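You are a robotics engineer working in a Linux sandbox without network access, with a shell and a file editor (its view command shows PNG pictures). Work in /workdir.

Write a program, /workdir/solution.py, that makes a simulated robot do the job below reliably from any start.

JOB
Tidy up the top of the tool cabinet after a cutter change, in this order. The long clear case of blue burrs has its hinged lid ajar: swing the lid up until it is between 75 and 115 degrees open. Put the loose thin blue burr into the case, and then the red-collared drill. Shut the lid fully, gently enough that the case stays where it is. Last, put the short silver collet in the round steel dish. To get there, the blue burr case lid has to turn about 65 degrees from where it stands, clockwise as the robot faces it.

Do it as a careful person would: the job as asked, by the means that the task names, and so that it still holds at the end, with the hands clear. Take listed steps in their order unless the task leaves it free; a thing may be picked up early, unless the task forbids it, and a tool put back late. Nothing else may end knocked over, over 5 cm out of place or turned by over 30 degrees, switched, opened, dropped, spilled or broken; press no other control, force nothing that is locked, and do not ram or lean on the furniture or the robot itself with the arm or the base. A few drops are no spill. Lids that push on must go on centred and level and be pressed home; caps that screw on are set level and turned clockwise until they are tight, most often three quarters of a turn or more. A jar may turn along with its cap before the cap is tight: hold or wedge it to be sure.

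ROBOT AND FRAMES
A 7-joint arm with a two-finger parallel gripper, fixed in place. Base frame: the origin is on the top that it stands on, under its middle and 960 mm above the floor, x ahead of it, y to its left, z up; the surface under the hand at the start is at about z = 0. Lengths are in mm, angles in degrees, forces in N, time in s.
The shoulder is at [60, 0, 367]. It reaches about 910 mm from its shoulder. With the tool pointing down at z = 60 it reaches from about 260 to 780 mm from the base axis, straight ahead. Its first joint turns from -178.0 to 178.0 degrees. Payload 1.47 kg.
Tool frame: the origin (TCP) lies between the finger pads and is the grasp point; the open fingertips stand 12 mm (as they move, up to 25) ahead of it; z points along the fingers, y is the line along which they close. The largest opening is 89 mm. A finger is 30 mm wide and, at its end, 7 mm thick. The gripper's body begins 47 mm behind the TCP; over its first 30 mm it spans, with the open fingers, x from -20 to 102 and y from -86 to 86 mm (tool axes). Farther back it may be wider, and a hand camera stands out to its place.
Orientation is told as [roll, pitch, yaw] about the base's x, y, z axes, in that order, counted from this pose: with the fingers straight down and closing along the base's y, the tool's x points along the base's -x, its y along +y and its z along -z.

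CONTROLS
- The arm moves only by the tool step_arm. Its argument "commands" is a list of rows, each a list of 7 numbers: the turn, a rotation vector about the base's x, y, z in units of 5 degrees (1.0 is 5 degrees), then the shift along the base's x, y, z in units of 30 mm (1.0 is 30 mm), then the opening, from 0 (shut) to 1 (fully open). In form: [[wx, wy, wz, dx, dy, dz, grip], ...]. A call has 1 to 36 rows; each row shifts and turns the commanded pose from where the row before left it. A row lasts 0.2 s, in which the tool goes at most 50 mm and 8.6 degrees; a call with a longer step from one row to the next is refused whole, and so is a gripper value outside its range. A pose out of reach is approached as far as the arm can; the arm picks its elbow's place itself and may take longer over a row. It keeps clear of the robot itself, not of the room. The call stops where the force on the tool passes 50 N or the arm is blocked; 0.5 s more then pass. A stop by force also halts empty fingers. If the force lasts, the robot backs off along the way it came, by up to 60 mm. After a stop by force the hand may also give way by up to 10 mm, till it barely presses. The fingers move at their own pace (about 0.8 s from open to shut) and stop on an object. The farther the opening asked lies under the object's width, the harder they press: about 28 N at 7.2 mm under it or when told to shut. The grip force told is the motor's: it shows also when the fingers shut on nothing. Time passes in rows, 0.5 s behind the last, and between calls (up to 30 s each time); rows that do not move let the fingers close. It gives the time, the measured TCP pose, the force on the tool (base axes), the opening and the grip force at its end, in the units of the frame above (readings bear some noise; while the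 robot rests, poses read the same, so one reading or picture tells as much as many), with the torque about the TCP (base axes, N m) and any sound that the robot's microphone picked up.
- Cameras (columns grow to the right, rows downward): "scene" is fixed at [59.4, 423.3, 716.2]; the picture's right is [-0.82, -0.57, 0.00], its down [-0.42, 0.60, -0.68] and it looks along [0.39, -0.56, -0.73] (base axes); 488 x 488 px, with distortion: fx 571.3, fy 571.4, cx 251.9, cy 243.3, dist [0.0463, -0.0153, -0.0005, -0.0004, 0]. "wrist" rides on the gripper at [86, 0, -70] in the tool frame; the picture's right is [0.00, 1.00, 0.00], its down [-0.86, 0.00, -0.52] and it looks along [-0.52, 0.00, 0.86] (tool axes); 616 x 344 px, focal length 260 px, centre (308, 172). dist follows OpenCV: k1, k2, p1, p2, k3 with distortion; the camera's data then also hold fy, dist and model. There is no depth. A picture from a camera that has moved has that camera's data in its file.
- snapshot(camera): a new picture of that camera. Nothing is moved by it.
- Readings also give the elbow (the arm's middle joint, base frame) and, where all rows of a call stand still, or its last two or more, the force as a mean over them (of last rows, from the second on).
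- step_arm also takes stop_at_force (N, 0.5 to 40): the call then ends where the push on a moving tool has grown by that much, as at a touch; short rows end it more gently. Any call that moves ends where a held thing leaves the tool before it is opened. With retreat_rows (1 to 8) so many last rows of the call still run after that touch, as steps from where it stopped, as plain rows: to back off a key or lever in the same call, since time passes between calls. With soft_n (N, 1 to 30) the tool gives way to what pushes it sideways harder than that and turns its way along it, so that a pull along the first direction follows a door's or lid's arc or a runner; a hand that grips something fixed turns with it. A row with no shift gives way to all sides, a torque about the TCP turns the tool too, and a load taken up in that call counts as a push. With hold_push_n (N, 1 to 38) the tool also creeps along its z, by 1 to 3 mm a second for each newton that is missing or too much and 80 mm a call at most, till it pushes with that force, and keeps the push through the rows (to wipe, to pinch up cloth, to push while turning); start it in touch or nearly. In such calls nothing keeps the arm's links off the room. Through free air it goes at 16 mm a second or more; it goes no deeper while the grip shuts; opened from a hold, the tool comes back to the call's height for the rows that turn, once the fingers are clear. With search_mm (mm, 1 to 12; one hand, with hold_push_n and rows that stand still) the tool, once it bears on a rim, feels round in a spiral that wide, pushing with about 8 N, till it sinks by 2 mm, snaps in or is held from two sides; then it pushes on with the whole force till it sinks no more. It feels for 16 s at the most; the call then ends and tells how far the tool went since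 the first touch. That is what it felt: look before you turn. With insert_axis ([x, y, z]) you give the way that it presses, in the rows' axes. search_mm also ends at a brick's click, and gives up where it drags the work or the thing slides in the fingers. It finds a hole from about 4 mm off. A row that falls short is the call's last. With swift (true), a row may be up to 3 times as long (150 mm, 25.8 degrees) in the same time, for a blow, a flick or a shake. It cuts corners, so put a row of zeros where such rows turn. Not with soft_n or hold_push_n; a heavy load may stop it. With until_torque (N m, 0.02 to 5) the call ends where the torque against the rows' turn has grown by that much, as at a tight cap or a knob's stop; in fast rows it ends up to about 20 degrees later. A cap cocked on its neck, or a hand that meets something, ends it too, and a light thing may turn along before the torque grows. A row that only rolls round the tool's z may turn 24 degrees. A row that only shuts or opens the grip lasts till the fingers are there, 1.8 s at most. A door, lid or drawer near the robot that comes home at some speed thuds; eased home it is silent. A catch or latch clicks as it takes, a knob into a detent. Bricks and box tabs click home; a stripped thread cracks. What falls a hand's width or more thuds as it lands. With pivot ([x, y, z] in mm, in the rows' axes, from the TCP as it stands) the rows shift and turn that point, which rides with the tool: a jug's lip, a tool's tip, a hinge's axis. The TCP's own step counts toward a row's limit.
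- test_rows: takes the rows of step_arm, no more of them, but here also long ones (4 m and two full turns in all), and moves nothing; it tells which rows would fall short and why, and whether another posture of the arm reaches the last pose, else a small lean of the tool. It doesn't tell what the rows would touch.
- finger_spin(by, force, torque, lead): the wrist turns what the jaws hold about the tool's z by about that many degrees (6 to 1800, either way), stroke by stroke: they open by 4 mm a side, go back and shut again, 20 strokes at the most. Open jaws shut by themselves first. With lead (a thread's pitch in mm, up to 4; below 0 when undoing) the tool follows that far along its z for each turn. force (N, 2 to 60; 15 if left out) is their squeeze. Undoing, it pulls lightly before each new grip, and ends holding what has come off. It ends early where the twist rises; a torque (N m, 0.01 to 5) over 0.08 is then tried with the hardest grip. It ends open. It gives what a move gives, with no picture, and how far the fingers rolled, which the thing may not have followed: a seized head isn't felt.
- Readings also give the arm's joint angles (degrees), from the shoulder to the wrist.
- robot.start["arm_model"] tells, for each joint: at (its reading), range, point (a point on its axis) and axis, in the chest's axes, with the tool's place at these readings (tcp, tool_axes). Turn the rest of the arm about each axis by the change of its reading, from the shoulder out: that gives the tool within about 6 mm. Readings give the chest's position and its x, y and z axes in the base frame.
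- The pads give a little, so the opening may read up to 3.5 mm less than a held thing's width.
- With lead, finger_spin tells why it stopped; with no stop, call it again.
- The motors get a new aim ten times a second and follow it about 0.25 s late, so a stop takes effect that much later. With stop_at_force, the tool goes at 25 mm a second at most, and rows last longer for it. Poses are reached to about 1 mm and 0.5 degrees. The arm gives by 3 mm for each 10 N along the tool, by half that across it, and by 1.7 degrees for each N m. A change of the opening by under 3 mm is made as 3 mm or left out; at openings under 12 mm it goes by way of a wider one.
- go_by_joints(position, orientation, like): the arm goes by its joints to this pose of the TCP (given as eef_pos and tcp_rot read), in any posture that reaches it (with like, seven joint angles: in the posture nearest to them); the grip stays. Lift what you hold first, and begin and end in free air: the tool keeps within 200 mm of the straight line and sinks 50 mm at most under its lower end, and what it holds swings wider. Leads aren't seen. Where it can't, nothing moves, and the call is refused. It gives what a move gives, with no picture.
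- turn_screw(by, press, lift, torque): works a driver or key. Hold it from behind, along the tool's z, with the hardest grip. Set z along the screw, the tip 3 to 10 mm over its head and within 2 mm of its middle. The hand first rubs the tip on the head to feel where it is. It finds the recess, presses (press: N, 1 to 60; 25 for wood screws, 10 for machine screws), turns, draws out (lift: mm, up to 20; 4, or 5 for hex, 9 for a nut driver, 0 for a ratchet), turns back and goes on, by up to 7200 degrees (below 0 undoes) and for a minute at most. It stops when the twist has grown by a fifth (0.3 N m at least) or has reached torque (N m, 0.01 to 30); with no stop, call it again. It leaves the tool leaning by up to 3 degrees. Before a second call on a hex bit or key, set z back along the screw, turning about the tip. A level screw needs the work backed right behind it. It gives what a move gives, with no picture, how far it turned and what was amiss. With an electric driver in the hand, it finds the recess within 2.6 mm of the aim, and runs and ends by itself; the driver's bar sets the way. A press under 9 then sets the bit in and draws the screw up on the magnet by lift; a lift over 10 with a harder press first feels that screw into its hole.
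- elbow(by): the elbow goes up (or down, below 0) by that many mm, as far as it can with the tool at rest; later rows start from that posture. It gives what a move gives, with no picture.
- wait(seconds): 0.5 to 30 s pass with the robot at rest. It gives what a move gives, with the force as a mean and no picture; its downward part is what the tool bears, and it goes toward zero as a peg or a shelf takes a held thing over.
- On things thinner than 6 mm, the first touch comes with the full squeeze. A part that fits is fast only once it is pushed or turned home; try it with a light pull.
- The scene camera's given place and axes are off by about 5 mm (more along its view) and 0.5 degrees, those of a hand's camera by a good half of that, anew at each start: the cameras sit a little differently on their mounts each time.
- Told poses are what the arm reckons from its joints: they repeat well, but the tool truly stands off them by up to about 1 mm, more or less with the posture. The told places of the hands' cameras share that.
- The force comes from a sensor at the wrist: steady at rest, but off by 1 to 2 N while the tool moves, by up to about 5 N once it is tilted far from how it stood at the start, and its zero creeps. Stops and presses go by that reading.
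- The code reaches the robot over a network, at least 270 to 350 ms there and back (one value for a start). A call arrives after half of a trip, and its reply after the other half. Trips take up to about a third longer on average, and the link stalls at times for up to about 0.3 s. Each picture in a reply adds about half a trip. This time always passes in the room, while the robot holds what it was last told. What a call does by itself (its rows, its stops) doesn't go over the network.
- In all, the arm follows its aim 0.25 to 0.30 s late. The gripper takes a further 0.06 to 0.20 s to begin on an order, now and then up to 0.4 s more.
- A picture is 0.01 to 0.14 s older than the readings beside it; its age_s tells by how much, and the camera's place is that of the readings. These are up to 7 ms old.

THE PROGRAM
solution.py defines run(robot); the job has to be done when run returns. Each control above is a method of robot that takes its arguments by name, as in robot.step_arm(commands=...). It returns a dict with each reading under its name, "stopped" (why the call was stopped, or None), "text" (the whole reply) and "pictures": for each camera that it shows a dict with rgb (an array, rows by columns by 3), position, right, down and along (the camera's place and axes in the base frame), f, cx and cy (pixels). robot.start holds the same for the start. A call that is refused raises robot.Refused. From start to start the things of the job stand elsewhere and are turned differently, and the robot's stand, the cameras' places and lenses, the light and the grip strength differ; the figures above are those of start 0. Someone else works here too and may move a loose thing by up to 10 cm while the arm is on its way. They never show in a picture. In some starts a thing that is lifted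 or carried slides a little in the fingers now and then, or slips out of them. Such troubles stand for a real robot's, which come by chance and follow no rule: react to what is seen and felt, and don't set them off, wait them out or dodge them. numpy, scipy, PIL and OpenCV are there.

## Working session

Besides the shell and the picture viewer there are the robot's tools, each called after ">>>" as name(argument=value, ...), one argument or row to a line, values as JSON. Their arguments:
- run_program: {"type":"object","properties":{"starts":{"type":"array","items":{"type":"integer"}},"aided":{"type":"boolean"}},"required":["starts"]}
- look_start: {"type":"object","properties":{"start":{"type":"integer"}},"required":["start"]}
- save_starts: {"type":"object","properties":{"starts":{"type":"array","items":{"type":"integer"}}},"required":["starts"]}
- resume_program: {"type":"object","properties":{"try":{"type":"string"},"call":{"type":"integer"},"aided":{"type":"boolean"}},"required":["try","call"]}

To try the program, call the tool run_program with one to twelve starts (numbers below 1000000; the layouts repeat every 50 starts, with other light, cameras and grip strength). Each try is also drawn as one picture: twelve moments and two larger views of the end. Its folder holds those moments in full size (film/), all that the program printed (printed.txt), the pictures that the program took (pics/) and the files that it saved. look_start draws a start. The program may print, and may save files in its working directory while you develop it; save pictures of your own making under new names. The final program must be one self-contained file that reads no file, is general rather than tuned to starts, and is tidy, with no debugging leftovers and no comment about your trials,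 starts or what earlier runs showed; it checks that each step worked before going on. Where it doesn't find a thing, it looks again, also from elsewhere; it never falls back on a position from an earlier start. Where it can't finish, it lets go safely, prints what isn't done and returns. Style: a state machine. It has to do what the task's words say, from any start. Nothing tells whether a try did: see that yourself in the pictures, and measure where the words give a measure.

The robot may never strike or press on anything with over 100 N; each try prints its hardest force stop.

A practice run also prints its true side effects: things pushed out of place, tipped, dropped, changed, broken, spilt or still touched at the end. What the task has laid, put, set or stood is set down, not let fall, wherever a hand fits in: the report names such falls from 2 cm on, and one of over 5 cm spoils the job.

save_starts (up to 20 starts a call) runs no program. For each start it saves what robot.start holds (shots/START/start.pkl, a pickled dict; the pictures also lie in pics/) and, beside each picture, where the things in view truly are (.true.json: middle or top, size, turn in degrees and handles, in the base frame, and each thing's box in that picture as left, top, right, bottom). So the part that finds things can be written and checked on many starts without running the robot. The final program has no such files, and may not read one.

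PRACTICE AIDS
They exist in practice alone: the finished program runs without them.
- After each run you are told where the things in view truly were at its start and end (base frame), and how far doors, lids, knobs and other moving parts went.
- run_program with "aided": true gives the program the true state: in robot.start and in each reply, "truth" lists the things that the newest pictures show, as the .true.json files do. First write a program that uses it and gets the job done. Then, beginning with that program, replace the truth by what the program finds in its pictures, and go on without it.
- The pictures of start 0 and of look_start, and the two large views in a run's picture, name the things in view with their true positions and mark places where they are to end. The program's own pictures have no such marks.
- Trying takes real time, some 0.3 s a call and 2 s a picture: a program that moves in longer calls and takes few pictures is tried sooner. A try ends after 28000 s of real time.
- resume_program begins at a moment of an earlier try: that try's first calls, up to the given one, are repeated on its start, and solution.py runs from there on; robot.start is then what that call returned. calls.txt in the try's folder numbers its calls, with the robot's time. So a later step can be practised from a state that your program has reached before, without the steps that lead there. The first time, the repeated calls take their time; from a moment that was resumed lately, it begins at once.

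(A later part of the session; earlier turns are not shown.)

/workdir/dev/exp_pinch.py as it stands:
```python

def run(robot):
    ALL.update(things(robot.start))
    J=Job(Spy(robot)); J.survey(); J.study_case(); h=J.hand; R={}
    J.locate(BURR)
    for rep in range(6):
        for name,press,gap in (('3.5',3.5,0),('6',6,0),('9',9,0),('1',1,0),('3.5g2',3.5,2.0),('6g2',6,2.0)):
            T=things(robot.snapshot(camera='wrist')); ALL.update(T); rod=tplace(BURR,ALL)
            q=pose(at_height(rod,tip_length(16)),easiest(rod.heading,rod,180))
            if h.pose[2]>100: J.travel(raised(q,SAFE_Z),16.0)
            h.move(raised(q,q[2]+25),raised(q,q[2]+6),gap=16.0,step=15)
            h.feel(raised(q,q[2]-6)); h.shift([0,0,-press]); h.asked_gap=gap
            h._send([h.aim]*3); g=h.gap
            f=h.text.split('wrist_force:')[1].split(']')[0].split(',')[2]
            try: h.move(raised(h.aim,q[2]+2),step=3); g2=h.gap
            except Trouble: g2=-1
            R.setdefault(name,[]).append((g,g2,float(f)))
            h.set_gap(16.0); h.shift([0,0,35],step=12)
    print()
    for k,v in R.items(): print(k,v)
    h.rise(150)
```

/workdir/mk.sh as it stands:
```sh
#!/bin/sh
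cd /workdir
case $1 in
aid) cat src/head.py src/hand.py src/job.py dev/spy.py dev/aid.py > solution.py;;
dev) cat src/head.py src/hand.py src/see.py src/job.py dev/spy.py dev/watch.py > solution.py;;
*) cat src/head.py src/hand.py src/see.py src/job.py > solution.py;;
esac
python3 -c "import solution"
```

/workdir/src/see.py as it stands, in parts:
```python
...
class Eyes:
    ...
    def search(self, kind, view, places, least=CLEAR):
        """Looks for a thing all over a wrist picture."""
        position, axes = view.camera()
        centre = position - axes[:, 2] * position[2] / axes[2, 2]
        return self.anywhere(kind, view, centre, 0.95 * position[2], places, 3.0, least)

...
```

```bash
cd /workdir; sed -i "s/('9',9,0),//" dev/exp_pinch.py; sed -i "s/for rep in range(6)/for rep in range(5)/" dev/exp_pinch.py; ./mk.sh dev; cat dev/exp_pinch.py >> solution.py; cat src/see.py
```

```text
# ---------------------------------------------------------------- pictures


def blur(image, sigma):
    return cv2.GaussianBlur(image, (0, 0), sigma)


def mean_of(values, axis=-1):
    """The mean of what is in sight; NaN where less than a third is."""
    seen = np.isfinite(values)
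    mean = np.where(seen, values, 0).sum(axis) / np.maximum(seen.sum(axis), 1)
    return np.where(seen.mean(axis) > 1 / 3, mean, np.nan)


def peaks(score, points, spacing, least, most):
    """The points of a map at which the score is highest, best first."""
    score = np.nan_to_num(score, nan=-9.0).astype(np.float32)
    rows, columns = np.nonzero((score >= cv2.dilate(score, np.ones((spacing, spacing)))) & (score > least))
    return [points[rows[i], columns[i]] for i in np.argsort(-score[rows, columns])[:most]]


def climb(score, start, steps, rounds):
    """Pattern search for the highest score, with steps that halve."""
    best = np.array(start, float)
    pattern = np.array(list(product(*[(0, -1, 1, -2, 2) if step else (0,) for step in steps]))) * steps
    for i in range(rounds):
        trials = best + pattern / 2 ** i
        best = trials[np.nan_to_num(score(trials), nan=-9.0).argmax()]
    return best


class View:
    """A picture with its camera. Light is the log of the brightness, warmth that of red against blue-green."""

    def __init__(self, picture, mount, grey):
        self.picture, self.mount, self.grey = picture, mount, grey
        red, green, blue = np.moveaxis(picture["rgb"].astype(np.float32) + 10, 2, 0)
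        self.light = blur(np.log((red + green + blue) / 3), 0.6)
        self.warmth = blur(np.log(2 * red / (green + blue)), 0.7)
        self.hidden = np.zeros(red.shape, np.uint8)
        self.focus = np.array([picture["f"], picture.get("fy", picture["f"])])
        self.centre = np.array([picture["cx"], picture["cy"]])

    def camera(self, mount=None):
        """The camera's place and axes, corrected by a shift and a turn in its own axes."""
        mount = self.mount if mount is None else mount
        axes = np.column_stack([self.picture[name] for name in ("right", "down", "along")])
        return (self.picture["position"] + axes @ mount[:3],
                axes @ Rotation.from_rotvec(mount[3:], degrees=True).as_matrix())

    def project(self, points, mount=None):
        position, axes = self.camera(mount)
        ray = (np.asarray(points, float) - position) @ axes
        flat = np.clip(ray[..., :2] / np.maximum(ray[..., 2:], 1.0), -3, 3)
        k1, k2 = self.picture.get("dist", (0.0, 0.0))[:2]
        square = np.minimum((flat ** 2).sum(-1, keepdims=True), 1.0)
        return self.centre + self.focus * flat * (1 + k1 * square + k2 * square ** 2)

    def scale(self, point):
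        """Pixels to a millimetre at this point."""
        return self.focus[0] / np.linalg.norm(point - self.camera()[0])

    def read(self, image, pixels):
        """The image between its pixels; NaN outside it and behind the fingers."""
        where = np.moveaxis(pixels[..., ::-1], -1, 0)
        hidden = map_coordinates(self.hidden, where, order=0)
        return np.where(hidden, np.nan, map_coordinates(image, where, order=1, cval=np.nan))

    def sample(self, image, points):
        return self.read(image, self.project(points))

    def without(self, bodies, margin=3):
        """The same view with convex bodies, each given by points, blanked out."""
        mask = np.zeros_like(self.hidden)
        for points in bodies:
            cv2.fillConvexPoly(mask, cv2.convexHull(np.rint(self.project(points)).astype(np.int32)), 1)
        other = copy(self)
        other.hidden = self.hidden | cv2.dilate(mask, np.ones((2 * margin + 1, 2 * margin + 1)))
        return other


def finger_bodies(q, gap):
    for side in (-1, 1):
        levels = [[[x * half_x, side * (gap / 2 + y), tip_length(gap) - up] for x in (-1, 1) for y in (0, thick)]
                  for up, half_x, thick in FINGER]
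        for low, high in zip(levels, levels[1:]):
            yield q[:3] + np.array(low + high) @ tool_axes(q).T


def bodies_of(kind, place):
    if kind == CASE:
        return list(case_boxes(place))
    points = body_points(kind, place)
    return [np.vstack([points, points * [1, 1, 0]])]


def grid(centre, radius, cell, z):
    steps = np.arange(-radius, radius + cell, cell)
    x, y = np.meshgrid(centre[0] + steps, centre[1] + steps)
    return np.dstack([x, y, np.full_like(x, z)])


def ring(centre, radius, z, count=36):
    return np.array([at_height(centre, z) + radius * along(a) for a in np.linspace(0, 360, count, endpoint=False)])


def smooth(chart, sigma):
    """Blurs a map that has holes."""
    seen = np.isfinite(chart)
    weight = blur(seen.astype(np.float32), sigma)
    return np.where(seen, blur(np.where(seen, chart, 0).astype(np.float32), sigma) / np.maximum(weight, 1e-3), np.nan)


def around(chart, cells, count):
    """For each of so many directions, the map as it is that many cells away."""
    for angle in np.linspace(0, 360, count, endpoint=False):
        yield angle, np.roll(chart, -np.rint(cells * along(angle)[[1, 0]]).astype(int), (0, 1))


def bareness(view, spot, radius):
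    """The share of a ring round a spot that looks like the plain grey mat."""
    points = ring(spot, radius, 0.0)
    warmth, light = (view.sample(image, points) for image in (view.warmth, view.light))
    seen = np.isfinite(light)
    return np.mean((np.abs(warmth[seen] - view.grey) < 0.14) & (light[seen] < 5.2)) if seen.sum() > 8 else 0.0


# ---------------------------------------------------------------- the case, by its outline

Outline = namedtuple("Outline", "pixels normals ends")


def outline_of(view, case, spacing):
    """Pixels along the case's outline, their outward normals, and the two corners that each lies between."""
    corners = view.project(np.vstack(case_boxes(case)))
    hulls = [cv2.convexHull(corners[i:i + 8].astype(np.float32), returnPoints=False).ravel() + i for i in (0, 8)]
    sides = []
    for hull in hulls:
        ends = np.column_stack([hull, np.roll(hull, -1)])
        run = corners[ends[:, 1]] - corners[ends[:, 0]]
        length = np.linalg.norm(run, axis=1) + 1e-6
        sides.append((ends, run, length, run[:, ::-1] * [1, -1] / length[:, None]))
    parts = []
    for (ends, run, length, normals), (other_ends, _, _, other_normals) in (sides, sides[::-1]):
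        distance = np.arange(spacing / 2, min(length.sum(), 1500), spacing)
        side = np.searchsorted(np.cumsum(length), distance)
        share = 1 - (np.cumsum(length)[side] - distance) / length[side]
        pixels = corners[ends[side, 0]] + share[:, None] * run[side]
        free = ((pixels[:, None] - corners[other_ends[:, 0]]) * other_normals).sum(-1).max(1) > 0
        parts.append((pixels[free], normals[side][free], ends[side][free]))
    return Outline(*map(np.concatenate, zip(*parts)))


def guess_case(view, spot, headings):
    """For each heading and lid angle, where near a spot a blurred outline fits best: rows of score and pose."""
    scale = view.scale(at_height(spot, 0))
    sigma = max(2.2 * scale, 1.2)
    light = smooth(np.where(view.hidden, np.nan, view.light), sigma)
    slopes = [np.pad(np.nan_to_num(slope) * sigma * 2.5, 1) for slope in np.gradient(light)]
    places = grid(spot, 21.0, 3.5, 0.0).reshape(-1, 3)
    shifts = view.project(places) - view.project(at_height(spot, 0))
    guesses = []
    for heading, lid in product(headings, range(0, 176, 15)):
        line = outline_of(view, Place(spot[0], spot[1], heading, lid), 5 * scale)
        pixels = np.clip(np.rint(line.pixels + shifts[:, None]).astype(int) + 1, 0, np.add(light.shape[::-1], 1))
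        where = pixels[..., 1], pixels[..., 0]
        drop = -slopes[1][where] * line.normals[:, 0] - slopes[0][where] * line.normals[:, 1]
        score = np.tanh(drop / 0.3).mean(1)
        guesses.append([score.max(), *places[score.argmax(), :2], heading, lid])
    return np.array(guesses)


def distinct(guesses, most):
    """The best guesses that differ clearly in heading or lid angle."""
    chosen = []
    for guess in (Place(*row[1:]) for row in guesses[np.argsort(-guesses[:, 0])]):
        if all(abs(wrap(guess.heading - other.heading)) > 25 or abs(guess.lid - other.lid) > 20 for other in chosen):
            chosen.append(guess)
        if len(chosen) == most:
            break
    return chosen


def edges_near(view, case, reach):
    """Where the light falls off most steeply across the outline, and by how much."""
    line = outline_of(view, case, 2.0)
    offsets = np.arange(-reach - 0.75, reach + 0.8, 0.25)
    profile = view.read(view.light, line.pixels[:, None] + offsets[:, None] * line.normals[:, None])
    seen = np.isfinite(profile).all(1)
    drop = profile[seen, :-6] - profile[seen, 6:]
    steepest = offsets[3:-3][drop.argmax(1)]
    return line.pixels[seen] + steepest[:, None] * line.normals[seen], line.ends[seen], drop.max(1), seen.mean()


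def off_outline(view, case, pixels, ends, mount=None):
    corners = view.project(np.vstack(case_boxes(case)), mount)
    run, rest = corners[ends[:, 1]] - corners[ends[:, 0]], pixels - corners[ends[:, 0]]
    return (run[:, 1] * rest[:, 0] - run[:, 0] * rest[:, 1]) / (np.linalg.norm(run, axis=1) + 1e-6)


def fit_case(views, case, reaches, mount=None, lid_free=True):
    """Fits the case's outline to the views; with a mount, also how the camera sits, which is written to it."""
    for reach in reaches:
        found = [(view, *edges_near(view, case, reach)[:3]) for view in views]

        def misfit(values):
            trial = None if mount is None else values[4:]
            parts = [off_outline(view, Place(*values[:4]), pixels, ends, trial) * np.minimum(drop / 0.15, 1).clip(0)
                     for view, pixels, ends, drop in found]
            parts.append((values[:4] - case) * [0.1, 0.1, 0.1, 0.05 if lid_free else 200.0])
            if mount is not None:
                parts += [trial * np.repeat([0.03, 0.8], 3)] * 40
            return np.concatenate(parts)

        values = least_squares(misfit, np.r_[case, [] if mount is None else mount], loss="soft_l1", f_scale=0.4).x
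        case = Place(*values[:4])
        if mount is not None:
            mount[:] = values[4:]
    return case


def case_fit(view, case, slack=1.1):
    """The share of the visible outline that has an edge on it, and the share that is visible."""
    pixels, ends, drop, seen = edges_near(view, case, np.ceil(slack + 0.5))
    return np.sum((np.abs(off_outline(view, case, pixels, ends)) < slack) & (drop > 0.05)) / max(len(drop), 1), seen


def evidence(view, case):
    """The length of outline, in pixels, that lies on edges, less a toll for the rest."""
    return 2 * np.sum(np.tanh(edges_near(view, case, 1.0)[2].clip(0) / 0.15) - 0.4)


def swing_lid(view, case):
    """The case with the lid angle that the picture speaks for most."""
    best = max((case._replace(lid=lid) for lid in np.arange(0, 176, 2.0)), key=lambda trial: evidence(view, trial))
    return fit_case([view], best, (2, 2))


def case_spots(view, centre, radius):
    """Bright patches of about the case's size, those with a blue tinge first."""
    points = grid(centre, radius + 70, 3.0, 12.0)
    light, warmth = (view.sample(image, points) for image in (view.light, view.warmth))
    inside, outside = smooth(light, 4.0), smooth(light, 1.5)
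    contrast = mean_of(np.array([np.tanh((inside - other) / 0.2) for _, other in around(outside, 22, 16)]), 0)
    tinge = np.tanh((smooth(warmth, 8.0) - smooth(warmth, 3.0)) / 0.03)
    score = smooth(contrast + 0.25 * tinge, 2.0)
    return [spot for spot in peaks(score, points, 21, 0.4, 12) if apart(spot, centre) < radius]


def find_case(view, spot, headings, known):
    """The best fitting case near a spot."""
    starts = distinct(guess_case(view, spot, headings), 5)
    fits = [fit_case([view], guess, (5, 3, 2, 2)) for guess in starts]
    if known:
        fits += [fit_case([view], known, reaches) for reaches in ((5, 3, 2, 2), (2, 2))]
    fits.sort(key=lambda case: -evidence(view, case))
    fits = [case for case in fits + [swing_lid(view, case) for case in fits[:2]] if -8 < case.lid < 185]
    return max(fits, key=lambda case: evidence(view, case) + 100 * case_fit(view, case)[0], default=starts[0])


# ---------------------------------------------------------------- burr and drill, by their collars

Look = namedtuple("Look", "warm collar shank flutes")
LOOKS = {BURR: Look(-1.0, (-1.3, 3.7), (-17.0, -4.0), (6.0, 17.0)), DRILL: Look(1.0, (5.2, 13.8), (-17.0, 2.0), None)}


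class RodFit:
    """Scores poses [x, y, heading] of a rod, with x and y those of its collar."""

    def __init__(self, view, kind, z):
        self.view, self.look, self.z = view, LOOKS[kind], z
        self.middle = np.mean(self.look.collar)
        self.tint = view.warmth * self.look.warm

    def lines(self, image, poses, span, offsets):
        """The image along lines beside the rod's axis: poses by offsets by places along the span."""
        s, t = np.meshgrid(np.linspace(*span, 7) - self.middle, offsets)
        x, y, angle = (column[:, None, None] for column in np.atleast_2d(poses).T)
        c, n = np.cos(np.radians(angle)), np.sin(np.radians(angle))
        return self.view.sample(image, np.stack([x + s * c - t * n, y + s * n + t * c, 0 * x + 0 * s + self.z], -1))

    def collar(self, poses):
        rear, front = self.look.collar
        core = mean_of(self.lines(self.tint, poses, (rear + 0.3, front - 0.3), (-2.2, -1.1, 0, 1.1, 2.2)).mean(1))
        beside = mean_of(self.lines(self.tint, poses, (rear - 2, front + 2), (-6.0, 6.0)))
        behind = mean_of(self.lines(self.tint, poses, (rear - 7, rear - 3), (-1.5, 1.5)).mean(1))
        return core, np.fmax(np.fmax(*beside.T), behind)

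    def ridge(self, image, poses, span):
        left, middle, right = np.moveaxis(self.lines(image, poses, span, (-3.3, 0.0, 3.3)), 1, 0)
        return middle - (left + right) / 2, np.abs(left - right) / 2

    def shank(self, poses):
        height, step = self.ridge(self.view.light, poses, self.look.shank)
        return np.nan_to_num(mean_of(np.tanh(((height if self.look.warm > 0 else np.abs(height)) - step) / 0.5)))

    def flutes(self, poses):
        if self.look.flutes is None:
            return 0.0
        height, step = self.ridge(self.tint, poses, self.look.flutes)
        return np.nan_to_num(mean_of(height - step))

    def score(self, poses):
        rear = self.look.collar[0]
        shoulder = np.nan_to_num(mean_of(self.lines(self.tint, poses, (rear - 2.5, rear - 0.5), (-2, 0, 2)).mean(1)))
        colour = 2 * self.collar(poses)[0] - shoulder * (self.look.warm < 0)
        return colour + self.flutes(poses) + 0.5 * self.shank(poses)

    def fit(self, spot, headings):
        """The rod with its collar near a spot, how much its colour stands out, and how much its shaft does."""
        poses = np.array([[spot[0] + dx, spot[1] + dy, heading]
                          for dx in (-1.5, 0, 1.5) for dy in (-1.5, 0, 1.5) for heading in headings])
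        best = climb(self.score, poses[np.nan_to_num(self.score(poses), nan=-9.0).argmax()], [0.7, 0.7, 3.0], 3)
        core, surround = self.collar(best)
        place = Place(*(at_height(best, 0) - self.middle * along(best[2]))[:2], best[2])
        return place, float(np.nan_to_num(core - surround)[0]), float((self.shank(best) + self.flutes(best))[0])


def rod_candidates(view, kind, centre, radius):
    """Rods of this kind near a spot, each with a measure of how clearly it shows."""
    fitter = RodFit(view, kind, RODS[kind].radius)
    points = grid(centre, radius + 25, 1.0 if radius < 200 else 1.6, fitter.z)
    tint = view.sample(fitter.tint, points)
    cell = points[0, 1, 0] - points[0, 0, 0]
    core, wide = smooth(tint, 1.5 / cell), smooth(tint, 2.0 / cell)
    beside = np.sort(np.nan_to_num([other for _, other in around(wide, 11 / cell, 12)], nan=-9.0), 0)[-3]
    for spot in peaks(core - np.maximum(beside, view.grey * fitter.look.warm), points, 9, 0.08, 25):
        place, colour, shaft = fitter.fit(spot, range(0, 360, 8))
        if colour > 0.1 and shaft > 0.05 and apart(place, centre) < radius:
            yield min(colour, 0.6) + min(shaft, 0.4), place


# ---------------------------------------------------------------- collet, dish and rim

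DISH_CELL = 0.7


def oddness(view, points, width):
    """How far the light stands out from the median over so many cells round it."""
    light = view.sample(view.light, points)
    filled = np.where(np.isfinite(light), light, np.nan_to_num(mean_of(light.ravel()), nan=4.0))
    median = cv2.medianBlur(np.clip((filled - 2.2) * 70, 0, 255).astype(np.uint8), width) / 70 + 2.2
    return light - median


def collet_candidates(view, centre, radius):
    """Small grey blobs that stand alone, each with a measure of how clearly it shows."""
    cell = 1.0 if radius < 200 else 1.6
    points = grid(centre, radius + 30, cell, RODS[COLLET].radius)
    shine = oddness(view, points, int(14 / cell) * 2 + 1)
    odd = np.minimum(np.maximum(shine, -0.5 * shine), 0.5)
    beside = np.nan_to_num([other for _, other in around(smooth(odd, 2.0 / cell), 19 / cell, 32)]).max(0)
    score = smooth(odd, 3.0 / cell) - 1.2 * beside
    for spot in peaks(score, points, 15, 0.0, 25):
        close = np.linalg.norm(points - spot, axis=2) < 14
        weight = np.nan_to_num(np.clip(np.maximum(shine - 0.08, -shine - 0.45)[close], 0, 0.12))
        if weight.sum() * cell ** 2 < 2 or apart(spot, centre) > radius:
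            continue
        middle = np.average(points[close], 0, weight)
        spread, axes = np.linalg.eigh(np.cov(points[close][:, :2].T, aweights=weight))
        colour = np.abs(mean_of(view.sample(view.warmth, ring(middle, 2.5, middle[2], 8))) - view.grey)
        if spread[0] > 1.8 and colour < 0.16:
            in_sight = np.isfinite(odd[close]).mean()
            yield float(np.nanmax(score[close]) * in_sight ** 2), Place(middle[0], middle[1], heading_of(axes[:, 1]))


def dish_candidates(view, centre, radius):
    """Circles of the size of the dish's rim, each with the share of it that shows an edge."""
    cell = 1.5 if radius < 200 else 2.0
    points = grid(centre, radius + 55, cell, DISH_HEIGHT)
    down, right = np.gradient(smooth(view.sample(view.light, points), 0.7))
    votes = []
    for (angle, dx), (_, dy) in zip(*(around(slope, DISH_RADIUS / cell, 48) for slope in (right, down))):
        c, s = along(angle)[:2]
        votes.append(np.tanh((np.abs(dx * c + dy * s) - 2 * np.abs(dy * c - dx * s)) / 0.04))
    votes = np.array(votes)
    score = mean_of(votes, 0) * np.minimum(np.isfinite(votes).mean(0) / 0.7, 1)
    for spot in peaks(score, points, 21, 0.1, 6):
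        if apart(spot, centre) < radius:
            yield float(score[(points == spot).all(2)][0]), Place(spot[0], spot[1])


def dish_map(view, dish):
    """The light that comes out of the dish's mouth, from its median."""
    light = smooth(view.sample(view.light, grid(dish, DISH_RADIUS, DISH_CELL, DISH_HEIGHT)), 0.7)
    return np.nan_to_num(light - np.nanmedian(light)).astype(np.float32)


def area_changed(before, after):
    """The area of the dish's mouth that differs between two maps, where they match best."""
    mouth = np.linalg.norm(grid((0, 0), DISH_RADIUS, DISH_CELL, 0.0), axis=2) < DISH_RADIUS - 5
    least, most = cv2.erode(before, np.ones((3, 3))), cv2.dilate(before, np.ones((3, 3)))
    areas = []
    for shift in product(range(-4, 5), repeat=2):
        moved = np.roll(after, shift, (0, 1))
        moved -= np.median((moved - before)[mouth])
        areas.append(np.sum(mouth & ((moved < least - 0.1) | (moved > most + 0.1))) * DISH_CELL ** 2)
    return min(areas)


def beyond_rim(view, spot, case):
    """Whether the cabinet's blue rim runs between a spot and the case."""
    lines = np.linspace(at_height(spot, 0), ring(case, 30.0, 0.0, 5), int(apart(spot, case)) + 2)
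    blue = view.sample(blur(view.warmth, 1.0), lines) < view.grey - 0.12
    return blue.any(0).sum() >= 4


def rim_near(view, rod):
    """Points of the cabinet's blue rim near a rod."""
    points = grid(rod, 90, 1.5, 0.0)
    blue = np.all([view.sample(view.warmth, points + [0, 0, z]) < view.grey - 0.13 for z in (1.0, RIM_HEIGHT - 1)], 0)
    local = np.abs(rod.local(points))
    blue &= (local[..., 0] > 22) | (local[..., 1] > 5)
    blue = cv2.morphologyEx(np.uint8(blue), cv2.MORPH_OPEN, np.ones((2, 2)))
    _, labels, stats, _ = cv2.connectedComponentsWithStats(blue)
    long = np.flatnonzero(np.hypot(*stats[:, 2:4].T) > 30)[1:]
    return points[np.isin(labels, long)] + [0, 0, RIM_HEIGHT]


# ---------------------------------------------------------------- the eyes

# How clearly a thing has to show: where it is expected, and in a first search of a whole picture.
FAINT = {BURR: 0.5, DRILL: 0.5, COLLET: 0.06, DISH: 0.55}
CLEAR = {**FAINT, COLLET: 0.13}


def grey_round(views, case):
    """The warmth of the mat round the case."""
    points = np.vstack([ring(case, radius, 0.0) for radius in (70, 85, 100)])
    return float(np.nanmedian([view.sample(view.warmth, points) for view in views]))


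def on_cabinet(spot, case):
    """Whether a loose thing can lie at this spot: not on the robot's plate, in the case, or far from the case."""
    if beside_plate(spot, 10.0):
        return False
    return case is None or apart(spot, case) < 400 and np.any(np.abs(case.local(at_height(spot, 0))[:2]) > CASE_HALF)


class Eyes:
    """Takes pictures and finds the things in them."""

    def __init__(self, robot, hand):
        self.robot, self.hand = robot, hand
        self.mount = np.zeros(6)
        self.calibrated = False
        self.grey = {"wrist": 0.03, "scene": 0.03}

    def view(self, camera, mount):
        return View(self.robot.snapshot(camera=camera)["pictures"][camera], mount, self.grey[camera])

    def wrist(self):
        view = self.view("wrist", self.mount)
        return view.without(finger_bodies(self.hand_in(view), self.hand.gap), 3 if self.calibrated else 8)

    def hand_in(self, view):
        """The hand's pose at the moment of a wrist picture."""
        return pose_by(CAMERA_AT, view.picture["position"], *self.hand.pose[[5, 3, 4]])

    def calibrate(self, views, case):
        """Measures the case from several sides, and with it how the wrist camera sits on its mount."""
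        headings = [case.heading + flip + turn for flip in (0, 180) for turn in (-6, 0, 6)]
        fits = []
        for guess in distinct(np.mean([guess_case(view, case, headings) for view in views], axis=0), 4):
            mount = np.zeros(6)
            for view in views:
                view.mount = mount
            fit = fit_case(views, guess, (12, 9, 6, 4, 3, 2, 2), mount)
            fits.append((np.mean([case_fit(view, fit)[0] for view in views]), fit, tuple(mount)))
        share, case, self.mount[:] = max(fits)
        if share < 0.75:
            self.mount[:] = 0.0
            raise Trouble("the views of the case do not agree")
        for view in views:
            view.mount = self.mount
        self.grey["wrist"] = grey_round(views, case)
        self.calibrated = True
        return case

    def survey(self, kinds, places):
        """Rough places of these things, from the scene camera."""
        view, seen = self.view("scene", np.zeros(6)), {}
        for kind in kinds:
            found = self.anywhere(kind, view, ARM_AXIS + [240, 0, 0], 560.0, {**places, **seen}, 12.0, FAINT)
            if found is not None:
                seen[kind] = found
                if kind == CASE:
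                    view.grey = self.grey["scene"] = grey_round([view], found)
        return seen

    def search(self, kind, view, places, least=CLEAR):
        """Looks for a thing all over a wrist picture."""
        position, axes = view.camera()
        centre = position - axes[:, 2] * position[2] / axes[2, 2]
        return self.anywhere(kind, view, centre, 0.95 * position[2], places, 3.0, least)

    def anywhere(self, kind, view, centre, radius, places, margin, least):
        if kind == CASE:
            return self.case_anywhere(view, centre, radius, places.get(CASE))
        return self.likeliest(kind, view, centre, radius, places, margin, least)

    def case_anywhere(self, view, centre, radius, near):
        headings = near.heading + np.arange(-40, 41, 10) if self.calibrated else range(0, 360, 10)
        best, found = 0.5, None
        for spot in ([near] if near else []) + case_spots(view, centre, radius)[:4]:
            if best > 0.75 or beside_plate(spot, 10.0):
                continue
            case = find_case(view, spot, headings, near if self.calibrated else None)
            share, seen = case_fit(view, case, 1.1 if self.calibrated else 2.0)
            quality = share * min(1.0, seen / 0.6) * min(1.0, bareness(view, case, 68.0) / 0.7)
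            if quality > best:
                best, found = quality, case
        return found

    def likeliest(self, kind, view, centre, radius, places, margin, least):
        case = places.get(CASE)
        near = places.get(kind, case)
        if kind == DISH:
            candidates = dish_candidates(view, centre, radius)
        elif kind == COLLET:
            bodies = [body for k, place in places.items() if k != kind for body in bodies_of(k, place)]
            view = view.without(bodies, int(margin * view.scale(at_height(centre, 0))) + 1)
            candidates = collet_candidates(view, centre, radius)
        else:
            candidates = rod_candidates(view, kind, centre, radius)
        best, found = -np.inf, None
        for score, place in candidates:
            if score < least[kind] or not on_cabinet(place, case):
                continue
            if kind == COLLET and case is not None and beyond_rim(view, place, case):
                continue
            bare = bareness(view, place, 60.0 if kind == DISH else 26.0)
            score += 0.3 * bare - (0.0 if near is None else apart(place, near) / 1000)
            if bare > 0.4 and score > best:
                best, found = score, place
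        return found

    def find(self, kind, view, places, radius):
        """Looks for a thing close to where it is thought to be."""
        near = places[kind]
        if kind == CASE:
            case = fit_case([view], near, (4, 2, 2), lid_free=False)
            share, seen = case_fit(view, case, 2.0)
            return case if share > 0.45 and seen > 0.15 and apart(case, near) < radius else None
        return self.likeliest(kind, view, near, radius, places, 3.0, FAINT)

    def glints(self, view, collet):
        """Whether something still shines where the collet lay."""
        odd = oddness(view, grid(collet, 25.0, 1.0, RODS[COLLET].radius), 29)[16:-16, 16:-16]
        return np.sum(np.abs(np.nan_to_num(odd)) > 0.2) > 8

    def in_hand(self, kind, view, guess):
        """Where a held rod is, in the hand's level axes; the guess stands where the rod does not show well."""
        q, view = self.hand_in(view), copy(view)
        view.hidden = np.zeros_like(view.hidden)
        frame = Place(q[0], q[1], q[5])
        fitter = RodFit(view, kind, q[2] - tip_length(self.hand.gap) + RODS[kind].radius)
        steps = np.arange(-24, 24, 0.25)
        if kind == BURR:
            line = frame.world([[x, fitter.middle * np.sign(guess.heading), 0] for x in steps])
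            poses = np.column_stack([line[:, :2], np.full(len(line), q[5] + guess.heading)])
            best = np.nan_to_num(fitter.score(poses), nan=-9.0).argmax()
            core, surround = fitter.collar(poses[best])
            return guess._replace(x=steps[best]) if (core - surround)[0] > 0.15 else guess
        tint = view.sample(fitter.tint, frame.world([[[x, y, fitter.z] for y in (-1, 0, 1)] for x in steps])).mean(1)
        tint = np.nan_to_num(tint - view.grey)
        window = np.abs(steps - steps[np.convolve(tint, np.ones(55), "same").argmax()]) < 11
        red = steps[window & (tint > 0.2)]
        if tint.max() < 0.5 or not 10 < np.ptp(red) < 19:
            return guess
        x = red.mean() - fitter.middle * along(guess.heading)[0]
        return guess._replace(x=x - np.clip((x - guess.x) / 2, -3.5, 3.5))

    def in_case(self, kind, view, case):
        """Where a rod's collar lies in the free part of the case or on its wall, in the case's axes; or None."""
        fitter = RodFit(view, kind, BED_HEIGHT + RODS[kind].radius)
        spots = np.array([[x, y, 0] for x in np.arange(FREE_BED[0] + 3.5, FREE_BED[1], 0.5) for y in range(-20, 33)])
        poses = np.column_stack([case.world(spots)[:, :2], np.full(len(spots), case.heading + 90)])
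        tint = np.nan_to_num(fitter.collar(poses)[0] - view.grey * fitter.look.warm)
        return Place(*spots[tint.argmax(), :2]) if tint.max() > 0.25 else None
```

>>> run_program(
  starts=[56,53],
  aided=true,
)

```text
start 56: the program ran to its end; ended at 326 s after 214 calls; force stops 0; side effects: none; picture: runs/033_start56/film.png
truly, at the start (base frame, mm): blue burr case lid middle [410.0, 184.0, 28.0], turned to 29.9 degrees (shut 0.0, open 175.0); 2.1 mm blue burr middle [430.0, 270.0, 1.0], turned 180.0 degrees; blue burr case middle [406.0, 179.0, 7.0], turned 147.0 degrees; red-collared drill middle [350.0, 270.0, 3.0], turned 180.0 degrees; spare collet middle [350.0, 39.0, 5.0], turned 180.0 degrees; screw dish middle [444.0, -57.0, 11.0], turned 122.0 degrees; 1.8 mm blue burr middle [393.0, 192.0, 7.0], turned 147.0 degrees; 1.7 mm blue burr middle [399.0, 188.0, 7.0], turned 147.0 degrees; 1.6 mm blue burr middle [405.0, 184.0, 7.0], turned 147.0 degrees; 1.5 mm blue burr middle [411.0, 180.0, 7.0], turned 147.0 degrees; 1.4 mm blue burr middle [417.0, 176.0, 7.0], turned 147.0 degrees; 1.2 mm blue burr middle [424.0, 172.0, 7.0], turned 147.0 degrees; collared gold burr middle [430.0, 168.0, 7.0], turned 147.0 degrees; 1.0 mm blue burr middle [436.0, 164.0, 7.0], turned 147.0 degrees; top tool cabinet drawer middle [230.0, 219.0, -88.0], slid to 0.0 (shut 0.0, open 375.0)
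truly, at the end (base frame, mm): blue burr case lid middle [410.0, 184.0, 28.0], turned to 29.9 degrees (shut 0.0, open 175.0); 2.1 mm blue burr middle [454.0, 262.0, 1.0], turned -5.0 degrees; blue burr case middle [406.0, 179.0, 7.0], turned 147.0 degrees; red-collared drill middle [350.0, 270.0, 3.0], turned 180.0 degrees; spare collet middle [350.0, 39.0, 5.0], turned 180.0 degrees; screw dish middle [444.0, -57.0, 11.0], turned 122.0 degrees; 1.6 mm blue burr middle [405.0, 184.0, 7.0], turned 147.0 degrees; 1.7 mm blue burr middle [399.0, 188.0, 7.0], turned 147.0 degrees; 1.5 mm blue burr middle [411.0, 180.0, 7.0], turned 147.0 degrees; 1.8 mm blue burr middle [393.0, 192.0, 7.0], turned 147.0 degrees; 1.4 mm blue burr middle [417.0, 176.0, 7.0], turned 147.0 degrees; 1.2 mm blue burr middle [424.0, 172.0, 7.0], turned 147.0 degrees; collared gold burr middle [430.0, 168.0, 7.0], turned 147.0 degrees; 1.0 mm blue burr middle [436.0, 164.0, 7.0], turned 147.0 degrees; top tool cabinet drawer middle [230.0, 219.0, -88.0], slid to 0.0 (shut 0.0, open 375.0); spare nut middle [459.0, -72.0, 4.0], turned 162.0 degrees
truly, parts that move: blue burr case lid turns from 0 (shut) to 175 (open) degrees: 29.9 at the start, 29.9 to 29.9 on the way, 29.9 at the end; top tool cabinet drawer slides from 0 (shut) to 375 (open) mm: 0 at the start, 0 to 0 on the way, 0 at the end
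> survey 
3.5 [(0.0, -1, 9.2), (2.7, 2.7, 5.8), (0.0, -1, 8.8), (2.7, 2.7, 6.2), (0.0, 0.0, 8.2)]
6 [(2.7, 2.7, 12.8), (2.4, -1, 11.6), (2.7, -1, 12.5), (2.4, -1, 11.8), (2.4, 2.0, 11.6)]
1 [(2.7, 2.7, 1.5), (0.0, 0.0, 1.7), (2.7, 2.7, 1.8), (0.0, -1, 4.9), (0.0, 0.0, 5.3)]
3.5g2 [(2.7, 2.7, 6.0), (2.0, 2.0, 2.5), (2.4, 2.4, 7.0), (2.0, 2.0, 2.6), (2.0, 2.0, 1.3)]
6g2 [(2.7, 2.7, 10.9), (2.0, -1, 12.3), (2.4, -1, 13.1), (2.7, 2.7, 13.0), (2.4, -1, 11.5)]

start 53: the program ran to its end; ended at 317 s after 214 calls; force stops 0; side effects: none; picture: runs/033_start53/film.png
truly, at the start (base frame, mm): blue burr case lid middle [419.0, 151.0, 28.0], turned to 29.9 degrees (shut 0.0, open 175.0); 2.1 mm blue burr middle [430.0, 220.0, 1.0], turned 180.0 degrees; blue burr case middle [412.0, 152.0, 7.0], turned 86.0 degrees; red-collared drill middle [350.0, 220.0, 3.0], turned 180.0 degrees; spare collet middle [350.0, -11.0, 5.0], turned 180.0 degrees; screw dish middle [518.0, -67.0, 11.0], turned 151.0 degrees; 1.0 mm blue burr middle [414.0, 119.0, 7.0], turned 86.0 degrees; collared gold burr middle [414.0, 126.0, 7.0], turned 86.0 degrees; 1.2 mm blue burr middle [415.0, 133.0, 7.0], turned 86.0 degrees; 1.4 mm blue burr middle [415.0, 141.0, 7.0], turned 86.0 degrees; 1.5 mm blue burr middle [416.0, 148.0, 7.0], turned 86.0 degrees; 1.6 mm blue burr middle [416.0, 155.0, 7.0], turned 86.0 degrees; 1.7 mm blue burr middle [417.0, 163.0, 7.0], turned 86.0 degrees; 1.8 mm blue burr middle [417.0, 170.0, 7.0], turned 86.0 degrees; spare nut middle [539.0, -73.0, 4.0], turned -169.0 degrees; spare nut middle [514.0, -90.0, 4.0], turned 171.0 degrees
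truly, at the end (base frame, mm): blue burr case lid middle [419.0, 151.0, 28.0], turned to 29.9 degrees (shut 0.0, open 175.0); 2.1 mm blue burr middle [471.0, 212.0, 1.0], turned -180.0 degrees; blue burr case middle [412.0, 152.0, 7.0], turned 86.0 degrees; red-collared drill middle [350.0, 220.0, 3.0], turned 180.0 degrees; spare collet middle [350.0, -11.0, 5.0], turned 180.0 degrees; screw dish middle [518.0, -67.0, 11.0], turned 151.0 degrees; 1.8 mm blue burr middle [417.0, 170.0, 7.0], turned 86.0 degrees; 1.7 mm blue burr middle [417.0, 163.0, 7.0], turned 86.0 degrees; 1.6 mm blue burr middle [416.0, 155.0, 7.0], turned 86.0 degrees; 1.5 mm blue burr middle [416.0, 148.0, 7.0], turned 86.0 degrees; 1.4 mm blue burr middle [415.0, 141.0, 7.0], turned 86.0 degrees; 1.2 mm blue burr middle [415.0, 133.0, 7.0], turned 86.0 degrees; collared gold burr middle [414.0, 126.0, 7.0], turned 86.0 degrees; 1.0 mm blue burr middle [414.0, 119.0, 7.0], turned 86.0 degrees; spare nut middle [539.0, -73.0, 4.0], turned -169.0 degrees; top tool cabinet drawer middle [230.0, 169.0, -88.0], slid to 0.0 (shut 0.0, open 375.0)
truly, parts that move: blue burr case lid turns from 0 (shut) to 175 (open) degrees: 29.9 at the start, 29.9 to 29.9 on the way, 29.9 at the end; top tool cabinet drawer slides from 0 (shut) to 375 (open) mm: 0 at the start, 0 to 0 on the way, 0 at the end; second tool cabinet drawer slides from 0 (shut) to 375 (open) mm: 0 at the start, 0 to 0 on the way, 0 at the end
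> survey 
3.5 [(2.7, 2.7, 6.9), (2.7, 2.7, 6.7), (2.7, 2.7, 5.9), (2.7, 2.7, 7.1), (2.7, 2.7, 6.9)]
6 [(2.7, 2.7, 12.8), (2.3, 2.3, 13.3), (2.7, 2.7, 13.7), (2.3, -1, 11.6), (2.3, 2.0, 10.8)]
1 [(2.7, 2.7, 1.4), (2.3, 2.3, 2.1), (0.0, -1, 6.0), (0.0, 0.0, 1.7), (0.0, 0.0, 1.5)]
3.5g2 [(2.7, 2.7, 7.5), (0.0, -1, 10.8), (2.0, -1, 10.4), (2.7, 2.7, 6.8), (0.0, -1, 10.3)]
6g2 [(2.3, -1, 12.0), (2.3, -1, 12.1), (2.3, 2.0, 11.9), (2.3, 2.0, 12.0), (2.3, -1, 12.2)]
```

```bash
cd /workdir; cut -c1-260 runs/033_start56/log.txt | sed -n 12,75p | sed -e 's/J \[[^]]*\]//' -e 's/survey:open //'
```

```text
12 snapshot {'camera': 'wrist'}
13 step 4  [430.3, 269.9, 104.9] [0, 0, -90] F [0.0, -0.3, -0.1] gap 16.0  26.8  
14 step 6  [430.0, 269.8, 31.0] [0, 0, -90] F [0.1, 0.0, 0.4] gap 16.0  28.9  
15 step 8 2.5 [430.0, 269.8, 26.0] [0, 0, -90] F [0.1, -0.4, 0.6] gap 16.0  30.9 stopped in row 6: the force on the tool changed by as much as was aske 
16 step 1  [430.3, 269.9, 25.9] [0, 0, -90] F [-1.9, -2.1, 7.4] gap 16.0  31.9  
17 step 2  [432.7, 271.0, 27.7] [0, 0, -90] F [1.3, -1.0, 9.2] gap 0.0  33.8  
18 step 2  [429.4, 270.0, 27.9] [0, 0, -90] F [0.2, 0.6, 1.3] gap 0.0  35.2 stopped in row 2: the held thing left the tool; the commanded pose is  
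19 step 2  [429.4, 269.8, 27.8] [0, 0, -90] F [0.2, -0.2, 0.1] gap 16.0  36.9  
20 step 3  [429.0, 269.8, 63.1] [0, 0, -90] F [0.0, -0.1, -0.2] gap 16.0  38.4  
21 step 3  [432.0, 270.3, 31.4] [0, 0, -90] F [0.2, 0.1, 0.2] gap 16.0  40.4  
22 step 8 2.5 [432.1, 270.4, 26.1] [0, 0, -90] F [0.3, -0.3, 0.5] gap 16.0  42.4 stopped in row 5: the force on the tool changed by as much as was aske 
23 step 1  [432.3, 270.4, 26.0] [0, 0, -90] F [-4.2, -4.0, 14.7] gap 16.3  43.4  
24 step 2  [433.5, 271.3, 25.5] [0, 0, -90] F [-2.3, -2.1, 12.8] gap 2.7  49.5  
25 step 3  [431.3, 270.2, 27.2] [0, 0, -90] F [0.1, 0.0, 0.2] gap 2.7  51.0  
26 step 2  [431.5, 270.4, 27.3] [0, 0, -90] F [0.1, 0.1, 0.2] gap 16.0  52.5  
27 step 3  [431.5, 270.1, 62.3] [0, 0, -90] F [0.0, 0.0, 0.1] gap 16.0  54.0  
28 step 3  [431.0, 268.6, 31.2] [0, 0, -90] F [0.4, 0.1, 0.1] gap 16.0  56.0  
29 step 8 2.5 [430.9, 268.4, 26.0] [0, 0, -90] F [0.3, 0.2, 0.4] gap 16.0  58.0 stopped in row 6: the force on the tool changed by as much as was aske 
30 step 1  [430.9, 268.4, 26.0] [0, 0, -90] F [-0.3, -0.4, 2.8] gap 16.0  59.0  
31 step 2  [431.1, 268.5, 25.5] [0, 0, -90] F [0.1, 0.2, 1.5] gap 2.7  60.7  
32 step 1  [431.1, 268.4, 27.4] [0, 0, -90] F [0.2, 0.0, 0.0] gap 2.7  61.8  
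33 step 2  [431.2, 268.6, 27.5] [0, 0, -90] F [0.3, 0.0, 0.0] gap 16.0  63.5  
34 step 3  [430.5, 268.5, 62.1] [0, 0, -90] F [0.1, -0.6, -0.2] gap 16.0  65.0  
35 step 3  [431.3, 269.5, 31.1] [0, 0, -90] F [0.5, -0.3, 0.2] gap 16.0  67.0  
36 step 8 2.5 [431.3, 269.7, 26.1] [0, 0, -90] F [0.0, -0.4, 0.4] gap 16.0  69.1 stopped in row 6: the force on the tool changed by as much as was aske 
37 step 1  [431.8, 269.5, 26.0] [0, 0, -90] F [-1.3, -1.7, 6.9] gap 16.0  70.2  
38 step 2  [432.1, 269.6, 25.5] [0, 0, -90] F [0.9, -0.8, 6.0] gap 2.7  72.0  
39 step 2  [430.4, 268.7, 27.4] [0, 0, -90] F [0.3, -0.2, -0.2] gap 2.7  73.3  
40 step 2  [431.4, 269.3, 27.5] [0, 0, -90] F [0.3, -0.1, -0.4] gap 16.0  74.8  
41 step 3  [430.2, 269.0, 61.9] [0, 0, -90] F [0.2, -0.2, 0.2] gap 16.0  76.2  
42 step 3  [430.0, 268.3, 31.3] [0, 0, -91] F [0.3, 0.1, 0.4] gap 16.0  78.2  
43 step 8 2.5 [430.1, 268.3, 26.0] [0, 0, -91] F [0.1, 0.1, 0.2] gap 16.0  80.2 stopped in row 6: the force on the tool changed by as much as was aske 
44 step 1  [430.4, 268.3, 25.9] [0, 0, -91] F [-4.4, -3.8, 14.6] gap 16.3  81.3  
45 step 2  [431.2, 269.4, 25.5] [0, 0, -91] F [-1.3, -1.3, 10.9] gap 2.7  83.4  
46 step 3  [429.8, 268.4, 27.2] [0, 0, -91] F [0.4, -0.2, 0.2] gap 2.7  84.9  
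47 step 2  [429.8, 268.6, 27.3] [0, 0, -91] F [0.6, -0.1, 0.2] gap 16.0  86.6  
48 step 3  [429.7, 268.4, 62.3] [0, 0, -91] F [0.2, -0.2, 0.0] gap 16.0  88.1  
49 step 3  [430.8, 268.0, 31.4] [0, 0, -91] F [0.2, -0.5, 0.5] gap 16.0  90.1  
50 step 8 2.5 [431.1, 268.1, 26.2] [0, 0, -91] F [0.2, -0.1, 0.2] gap 16.0  92.1 stopped in row 6: the force on the tool changed by as much as was aske 
51 step 1  [431.2, 268.2, 26.1] [0, 0, -91] F [-1.7, -1.5, 6.8] gap 16.0  93.2  
52 step 2  [431.4, 268.4, 25.6] [0, 0, -91] F [-0.4, -0.5, 5.8] gap 2.7  94.9  
53 step 2  [430.3, 268.0, 26.4] [0, 0, -91] F [0.1, 0.1, -0.1] gap 2.7  96.2  
54 step 2  [430.6, 268.2, 26.6] [0, 0, -91] F [0.0, 0.0, 0.1] gap 16.0  97.7  
55 step 3  [430.2, 268.1, 61.8] [0, 0, -91] F [0.1, -0.1, 0.0] gap 16.0  99.1  
56 step 3  [430.3, 268.6, 30.8] [0, 0, -92] F [0.1, 0.1, 0.1] gap 16.0  101.1  
57 step 8 2.5 [431.3, 268.8, 26.3] [0, 0, -92] F [-0.1, -0.2, 0.0] gap 16.0  103.0 stopped in row 6: the force on the tool changed by as much as was aske 
58 step 1  [431.6, 268.7, 26.2] [0, 0, -92] F [-2.8, -3.0, 13.2] gap 16.3  104.1  
59 step 2  [431.8, 269.3, 25.5] [0, 0, -92] F [-2.6, -0.9, 11.6] gap 2.4  106.2  
60 step 3  [431.5, 268.7, 28.0] [0, 0, -92] F [0.2, -0.1, 1.4] gap 0.0  108.0 stopped in row 3: the held thing left the tool; the commanded pose is  
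61 step 2  [431.8, 268.7, 28.0] [0, 0, -92] F [0.4, 0.0, 0.1] gap 16.0  109.7  
62 step 3  [431.3, 268.5, 62.3] [0, 0, -92] F [0.4, 0.0, -0.1] gap 16.0  111.2  
63 step 3  [434.7, 267.8, 30.5] [0, 0, -92] F [0.2, -0.3, -0.2] gap 16.0  113.1  
64 step 8 2.5 [434.5, 267.5, 26.1] [0, 0, -92] F [0.1, -0.6, 0.4] gap 16.0  115.0 stopped in row 5: the force on the tool changed by as much as was aske 
65 step 1  [434.4, 267.5, 26.1] [0, 0, -92] F [-0.3, -0.8, 2.7] gap 16.0  116.1  
66 step 2  [436.3, 267.5, 27.8] [0, 0, -92] F [0.0, -0.4, 1.7] gap 0.0  118.4 stopped in row 2: the held thing left the tool; the commanded pose is  
67 step 1  [436.5, 267.6, 27.8] [0, 0, -92] F [-0.1, -0.7, 2.7] gap 0.0  119.4  
68 step 2  [436.3, 267.8, 26.8] [0, 0, -92] F [0.1, -0.4, 0.0] gap 16.0  121.1  
69 step 3  [436.2, 267.4, 61.9] [0, 0, -92] F [0.4, -0.2, -0.2] gap 16.0  122.6  
70 step 3  [433.9, 267.2, 30.8] [0, 0, -92] F [0.4, -0.3, 0.0] gap 16.0  124.7  
71 step 8 2.5 [434.1, 267.0, 26.1] [0, 0, -92] F [0.4, -0.1, 0.1] gap 16.0  126.7 stopped in row 6: the force on the tool changed by as much as was aske 
72 step 1  [434.1, 266.9, 26.0] [0, 0, -92] F [-1.9, -1.9, 7.2] gap 16.0  127.8  
73 step 2  [436.1, 267.8, 28.1] [0, 0, -92] F [0.3, 0.0, 2.5] gap 2.0  130.1 stopped in row 2: the held thing left the tool; the commanded pose is  
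74 step 1  [436.5, 268.1, 28.1] [0, 0, -92] F [0.4, -0.7, 4.5] gap 2.0  131.1  
75 step 2  [436.4, 268.1, 28.2] [0, 0, -92] F [0.6, -0.2, -0.2] gap 16.0  133.0  
```

```bash
cd /workdir; ls runs | tr '\n' ' ' | cut -c1-3000; echo; python3 - <<'E'
import glob,re,numpy as np,pickle
d=pickle.load(open(glob.glob('shots/*/start.pkl')[0],'rb'))
print([j['range'] for j in d['arm_model']['joints']] if 'joints' in d['arm_model'] else d['arm_model'])
for f in sorted(glob.glob('runs/02[4-9]*/log.txt')+glob.glob('runs/031*/log.txt')):
    J=[];
    for l in open(f):
        m=re.search(r' J \[([^\]]*)\]',l)
        if m and 'survey' not in l: J.append(eval(m.group(1)))
    J=np.array(J)
    if len(J): print(f[5:-8],np.abs(J).max(0)[[2,4,5,6]],end=' | ')
E
```

```text
003_start0 004_start0 005_start0 006_start0 007_start0 008_start0 009_start0 010_start0 011_start0 011_start37 012_start0 013_start0 014_start0 015_start0 016_start0 017_start0 018_start0 019_start1 019_start13 019_start15 019_start17 019_start2 019_start20 019_start34 019_start37 019_start4 019_start9 020_start2 021_start1 022_start0 022_start1 022_start2 023_start10 023_start11 023_start12 023_start13 023_start14 023_start3 023_start4 023_start5 023_start6 023_start7 023_start8 023_start9 024_start15 024_start16 024_start17 024_start18 024_start19 024_start20 024_start21 024_start22 024_start23 024_start24 024_start25 024_start26 025_start27 025_start28 025_start29 025_start30 025_start31 025_start32 025_start33 025_start34 025_start35 025_start36 025_start37 025_start38 026_start0 026_start1 026_start2 026_start4 026_start9 027_start0 027_start1 027_start2 027_start4 027_start9 028_start0 028_start1 028_start3 028_start4 028_start5 029_start0 029_start1 029_start2 029_start3 030_start0 030_start1 030_start2 031_start39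 031_start50 031_start51 031_start52 031_start53 031_start54 031_start55 031_start56 031_start57 031_start58 031_start59 031_start60 032_start53 032_start56 033_start53 033_start56 

{'at': [49.11, 4.17, 5.52, 118.25, -0.48, 57.6, -125.19], 'range': [[-175.0, 175.0], [-116.0, 118.0], [-175.0, 175.0], [-3.0, 181.0], [-175.0, 175.0], [-95.0, 178.0], [-175.0, 175.0]], 'point': [[60.0, 0.0, 0.0], [60.0, 0.0, 0.0], [73.9, 16.1, 292.3], [104.2, 58.8, 288.5], [295.1, 328.9, 170.4], [295.1, 328.9, 170.4], [338.8, 391.1, 73.4]], 'axis': [[0.0, 0.0, 1.0], [-0.756, 0.6546, 0.0], [0.0476, 0.0549, 0.9974], [-0.8153, 0.5791, 0.007], [0.4859, 0.6905, -0.5358], [-0.8179, 0.5754, 0.0], [0.0001, 0.0, -1.0]], 'slides': [False, False, False, False, False, False, False], 'tcp': [338.8, 391.1, -76.4], 'tool_axes': [[-1.0, -0.001, -0.0001], [-0.001, 1.0, 0.0], [0.0001, 0.0, -1.0]]}
024_start15 [ 52  92  47 128] | 024_start16 [116 146  62 136] | 024_start17 [22 21 81 88] | 024_start18 [ 50 103  55 111] | 024_start19 [23 32 72 88] | 024_start20 [31 63 54 91] | 024_start21 [ 47 134  53 134] | 024_start22 [37 72 55 90] | 024_start23 [28 31 77 83] | 024_start24 [24 21 79 96] | 024_start25 [ 38 124  50 134] | 024_start26 [ 71 131  68  99] | 025_start27 [ 22  70  45 133] | 025_start28 [27 60 63 82] | 025_start29 [ 22  70  48 130] | 025_start30 [22 19 81 89] | 025_start31 [52 55 62 92] | 025_start32 [ 30  39  76 114] | 025_start33 [ 48 126  48 133] | 025_start34 [41 36 80 91] | 025_start35 [114 151  55 128] | 025_start36 [115 116  77 118] | 025_start37 [ 54 129  50 158] | 025_start38 [ 41  72  51 136] | 026_start0 [ 25  74  45 138] | 026_start1 [ 27  48  54 141] | 026_start2 [ 92 166  58 138] | 026_start4 [39 28 58 17] | 026_start9 [125 147  59 145] | 027_start0 [ 84  74  68 137] | 027_start1 [ 37  47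  53 132] | 027_start2 [120 166  88 139] | 027_start4 [30 29 74 29] | 027_start9 [117 149  60 141] | 028_start0 [ 24  76  48 136] | 028_start1 [ 24  50  55 128] | 028_start3 [ 42 140  45 128] | 028_start4 [ 41  91  55 125] | 028_start5 [ 37  38  74 121] | 029_start0 [ 28  75  47 135] | 029_start1 [ 29  50  55 128] | 029_start2 [ 69 166  50 139] | 029_start3 [ 37 140  47 128] | 031_start39 [100 153  94 175] | 031_start50 [ 27  75  48 134] | 031_start51 [ 60  50  55 130] | 031_start52 [112 166  80 175] | 031_start53 [ 31 139  47 121] | 031_start54 [ 42  92  55 125] | 031_start55 [ 34  41  75 117] | 031_start56 [ 30 135  45 133] | 031_start57 [19 27 72 86] | 031_start58 [ 30 136  47 130] | 031_start59 [116 146  63 168] | 031_start60 [ 49 134  45 130] | 
```

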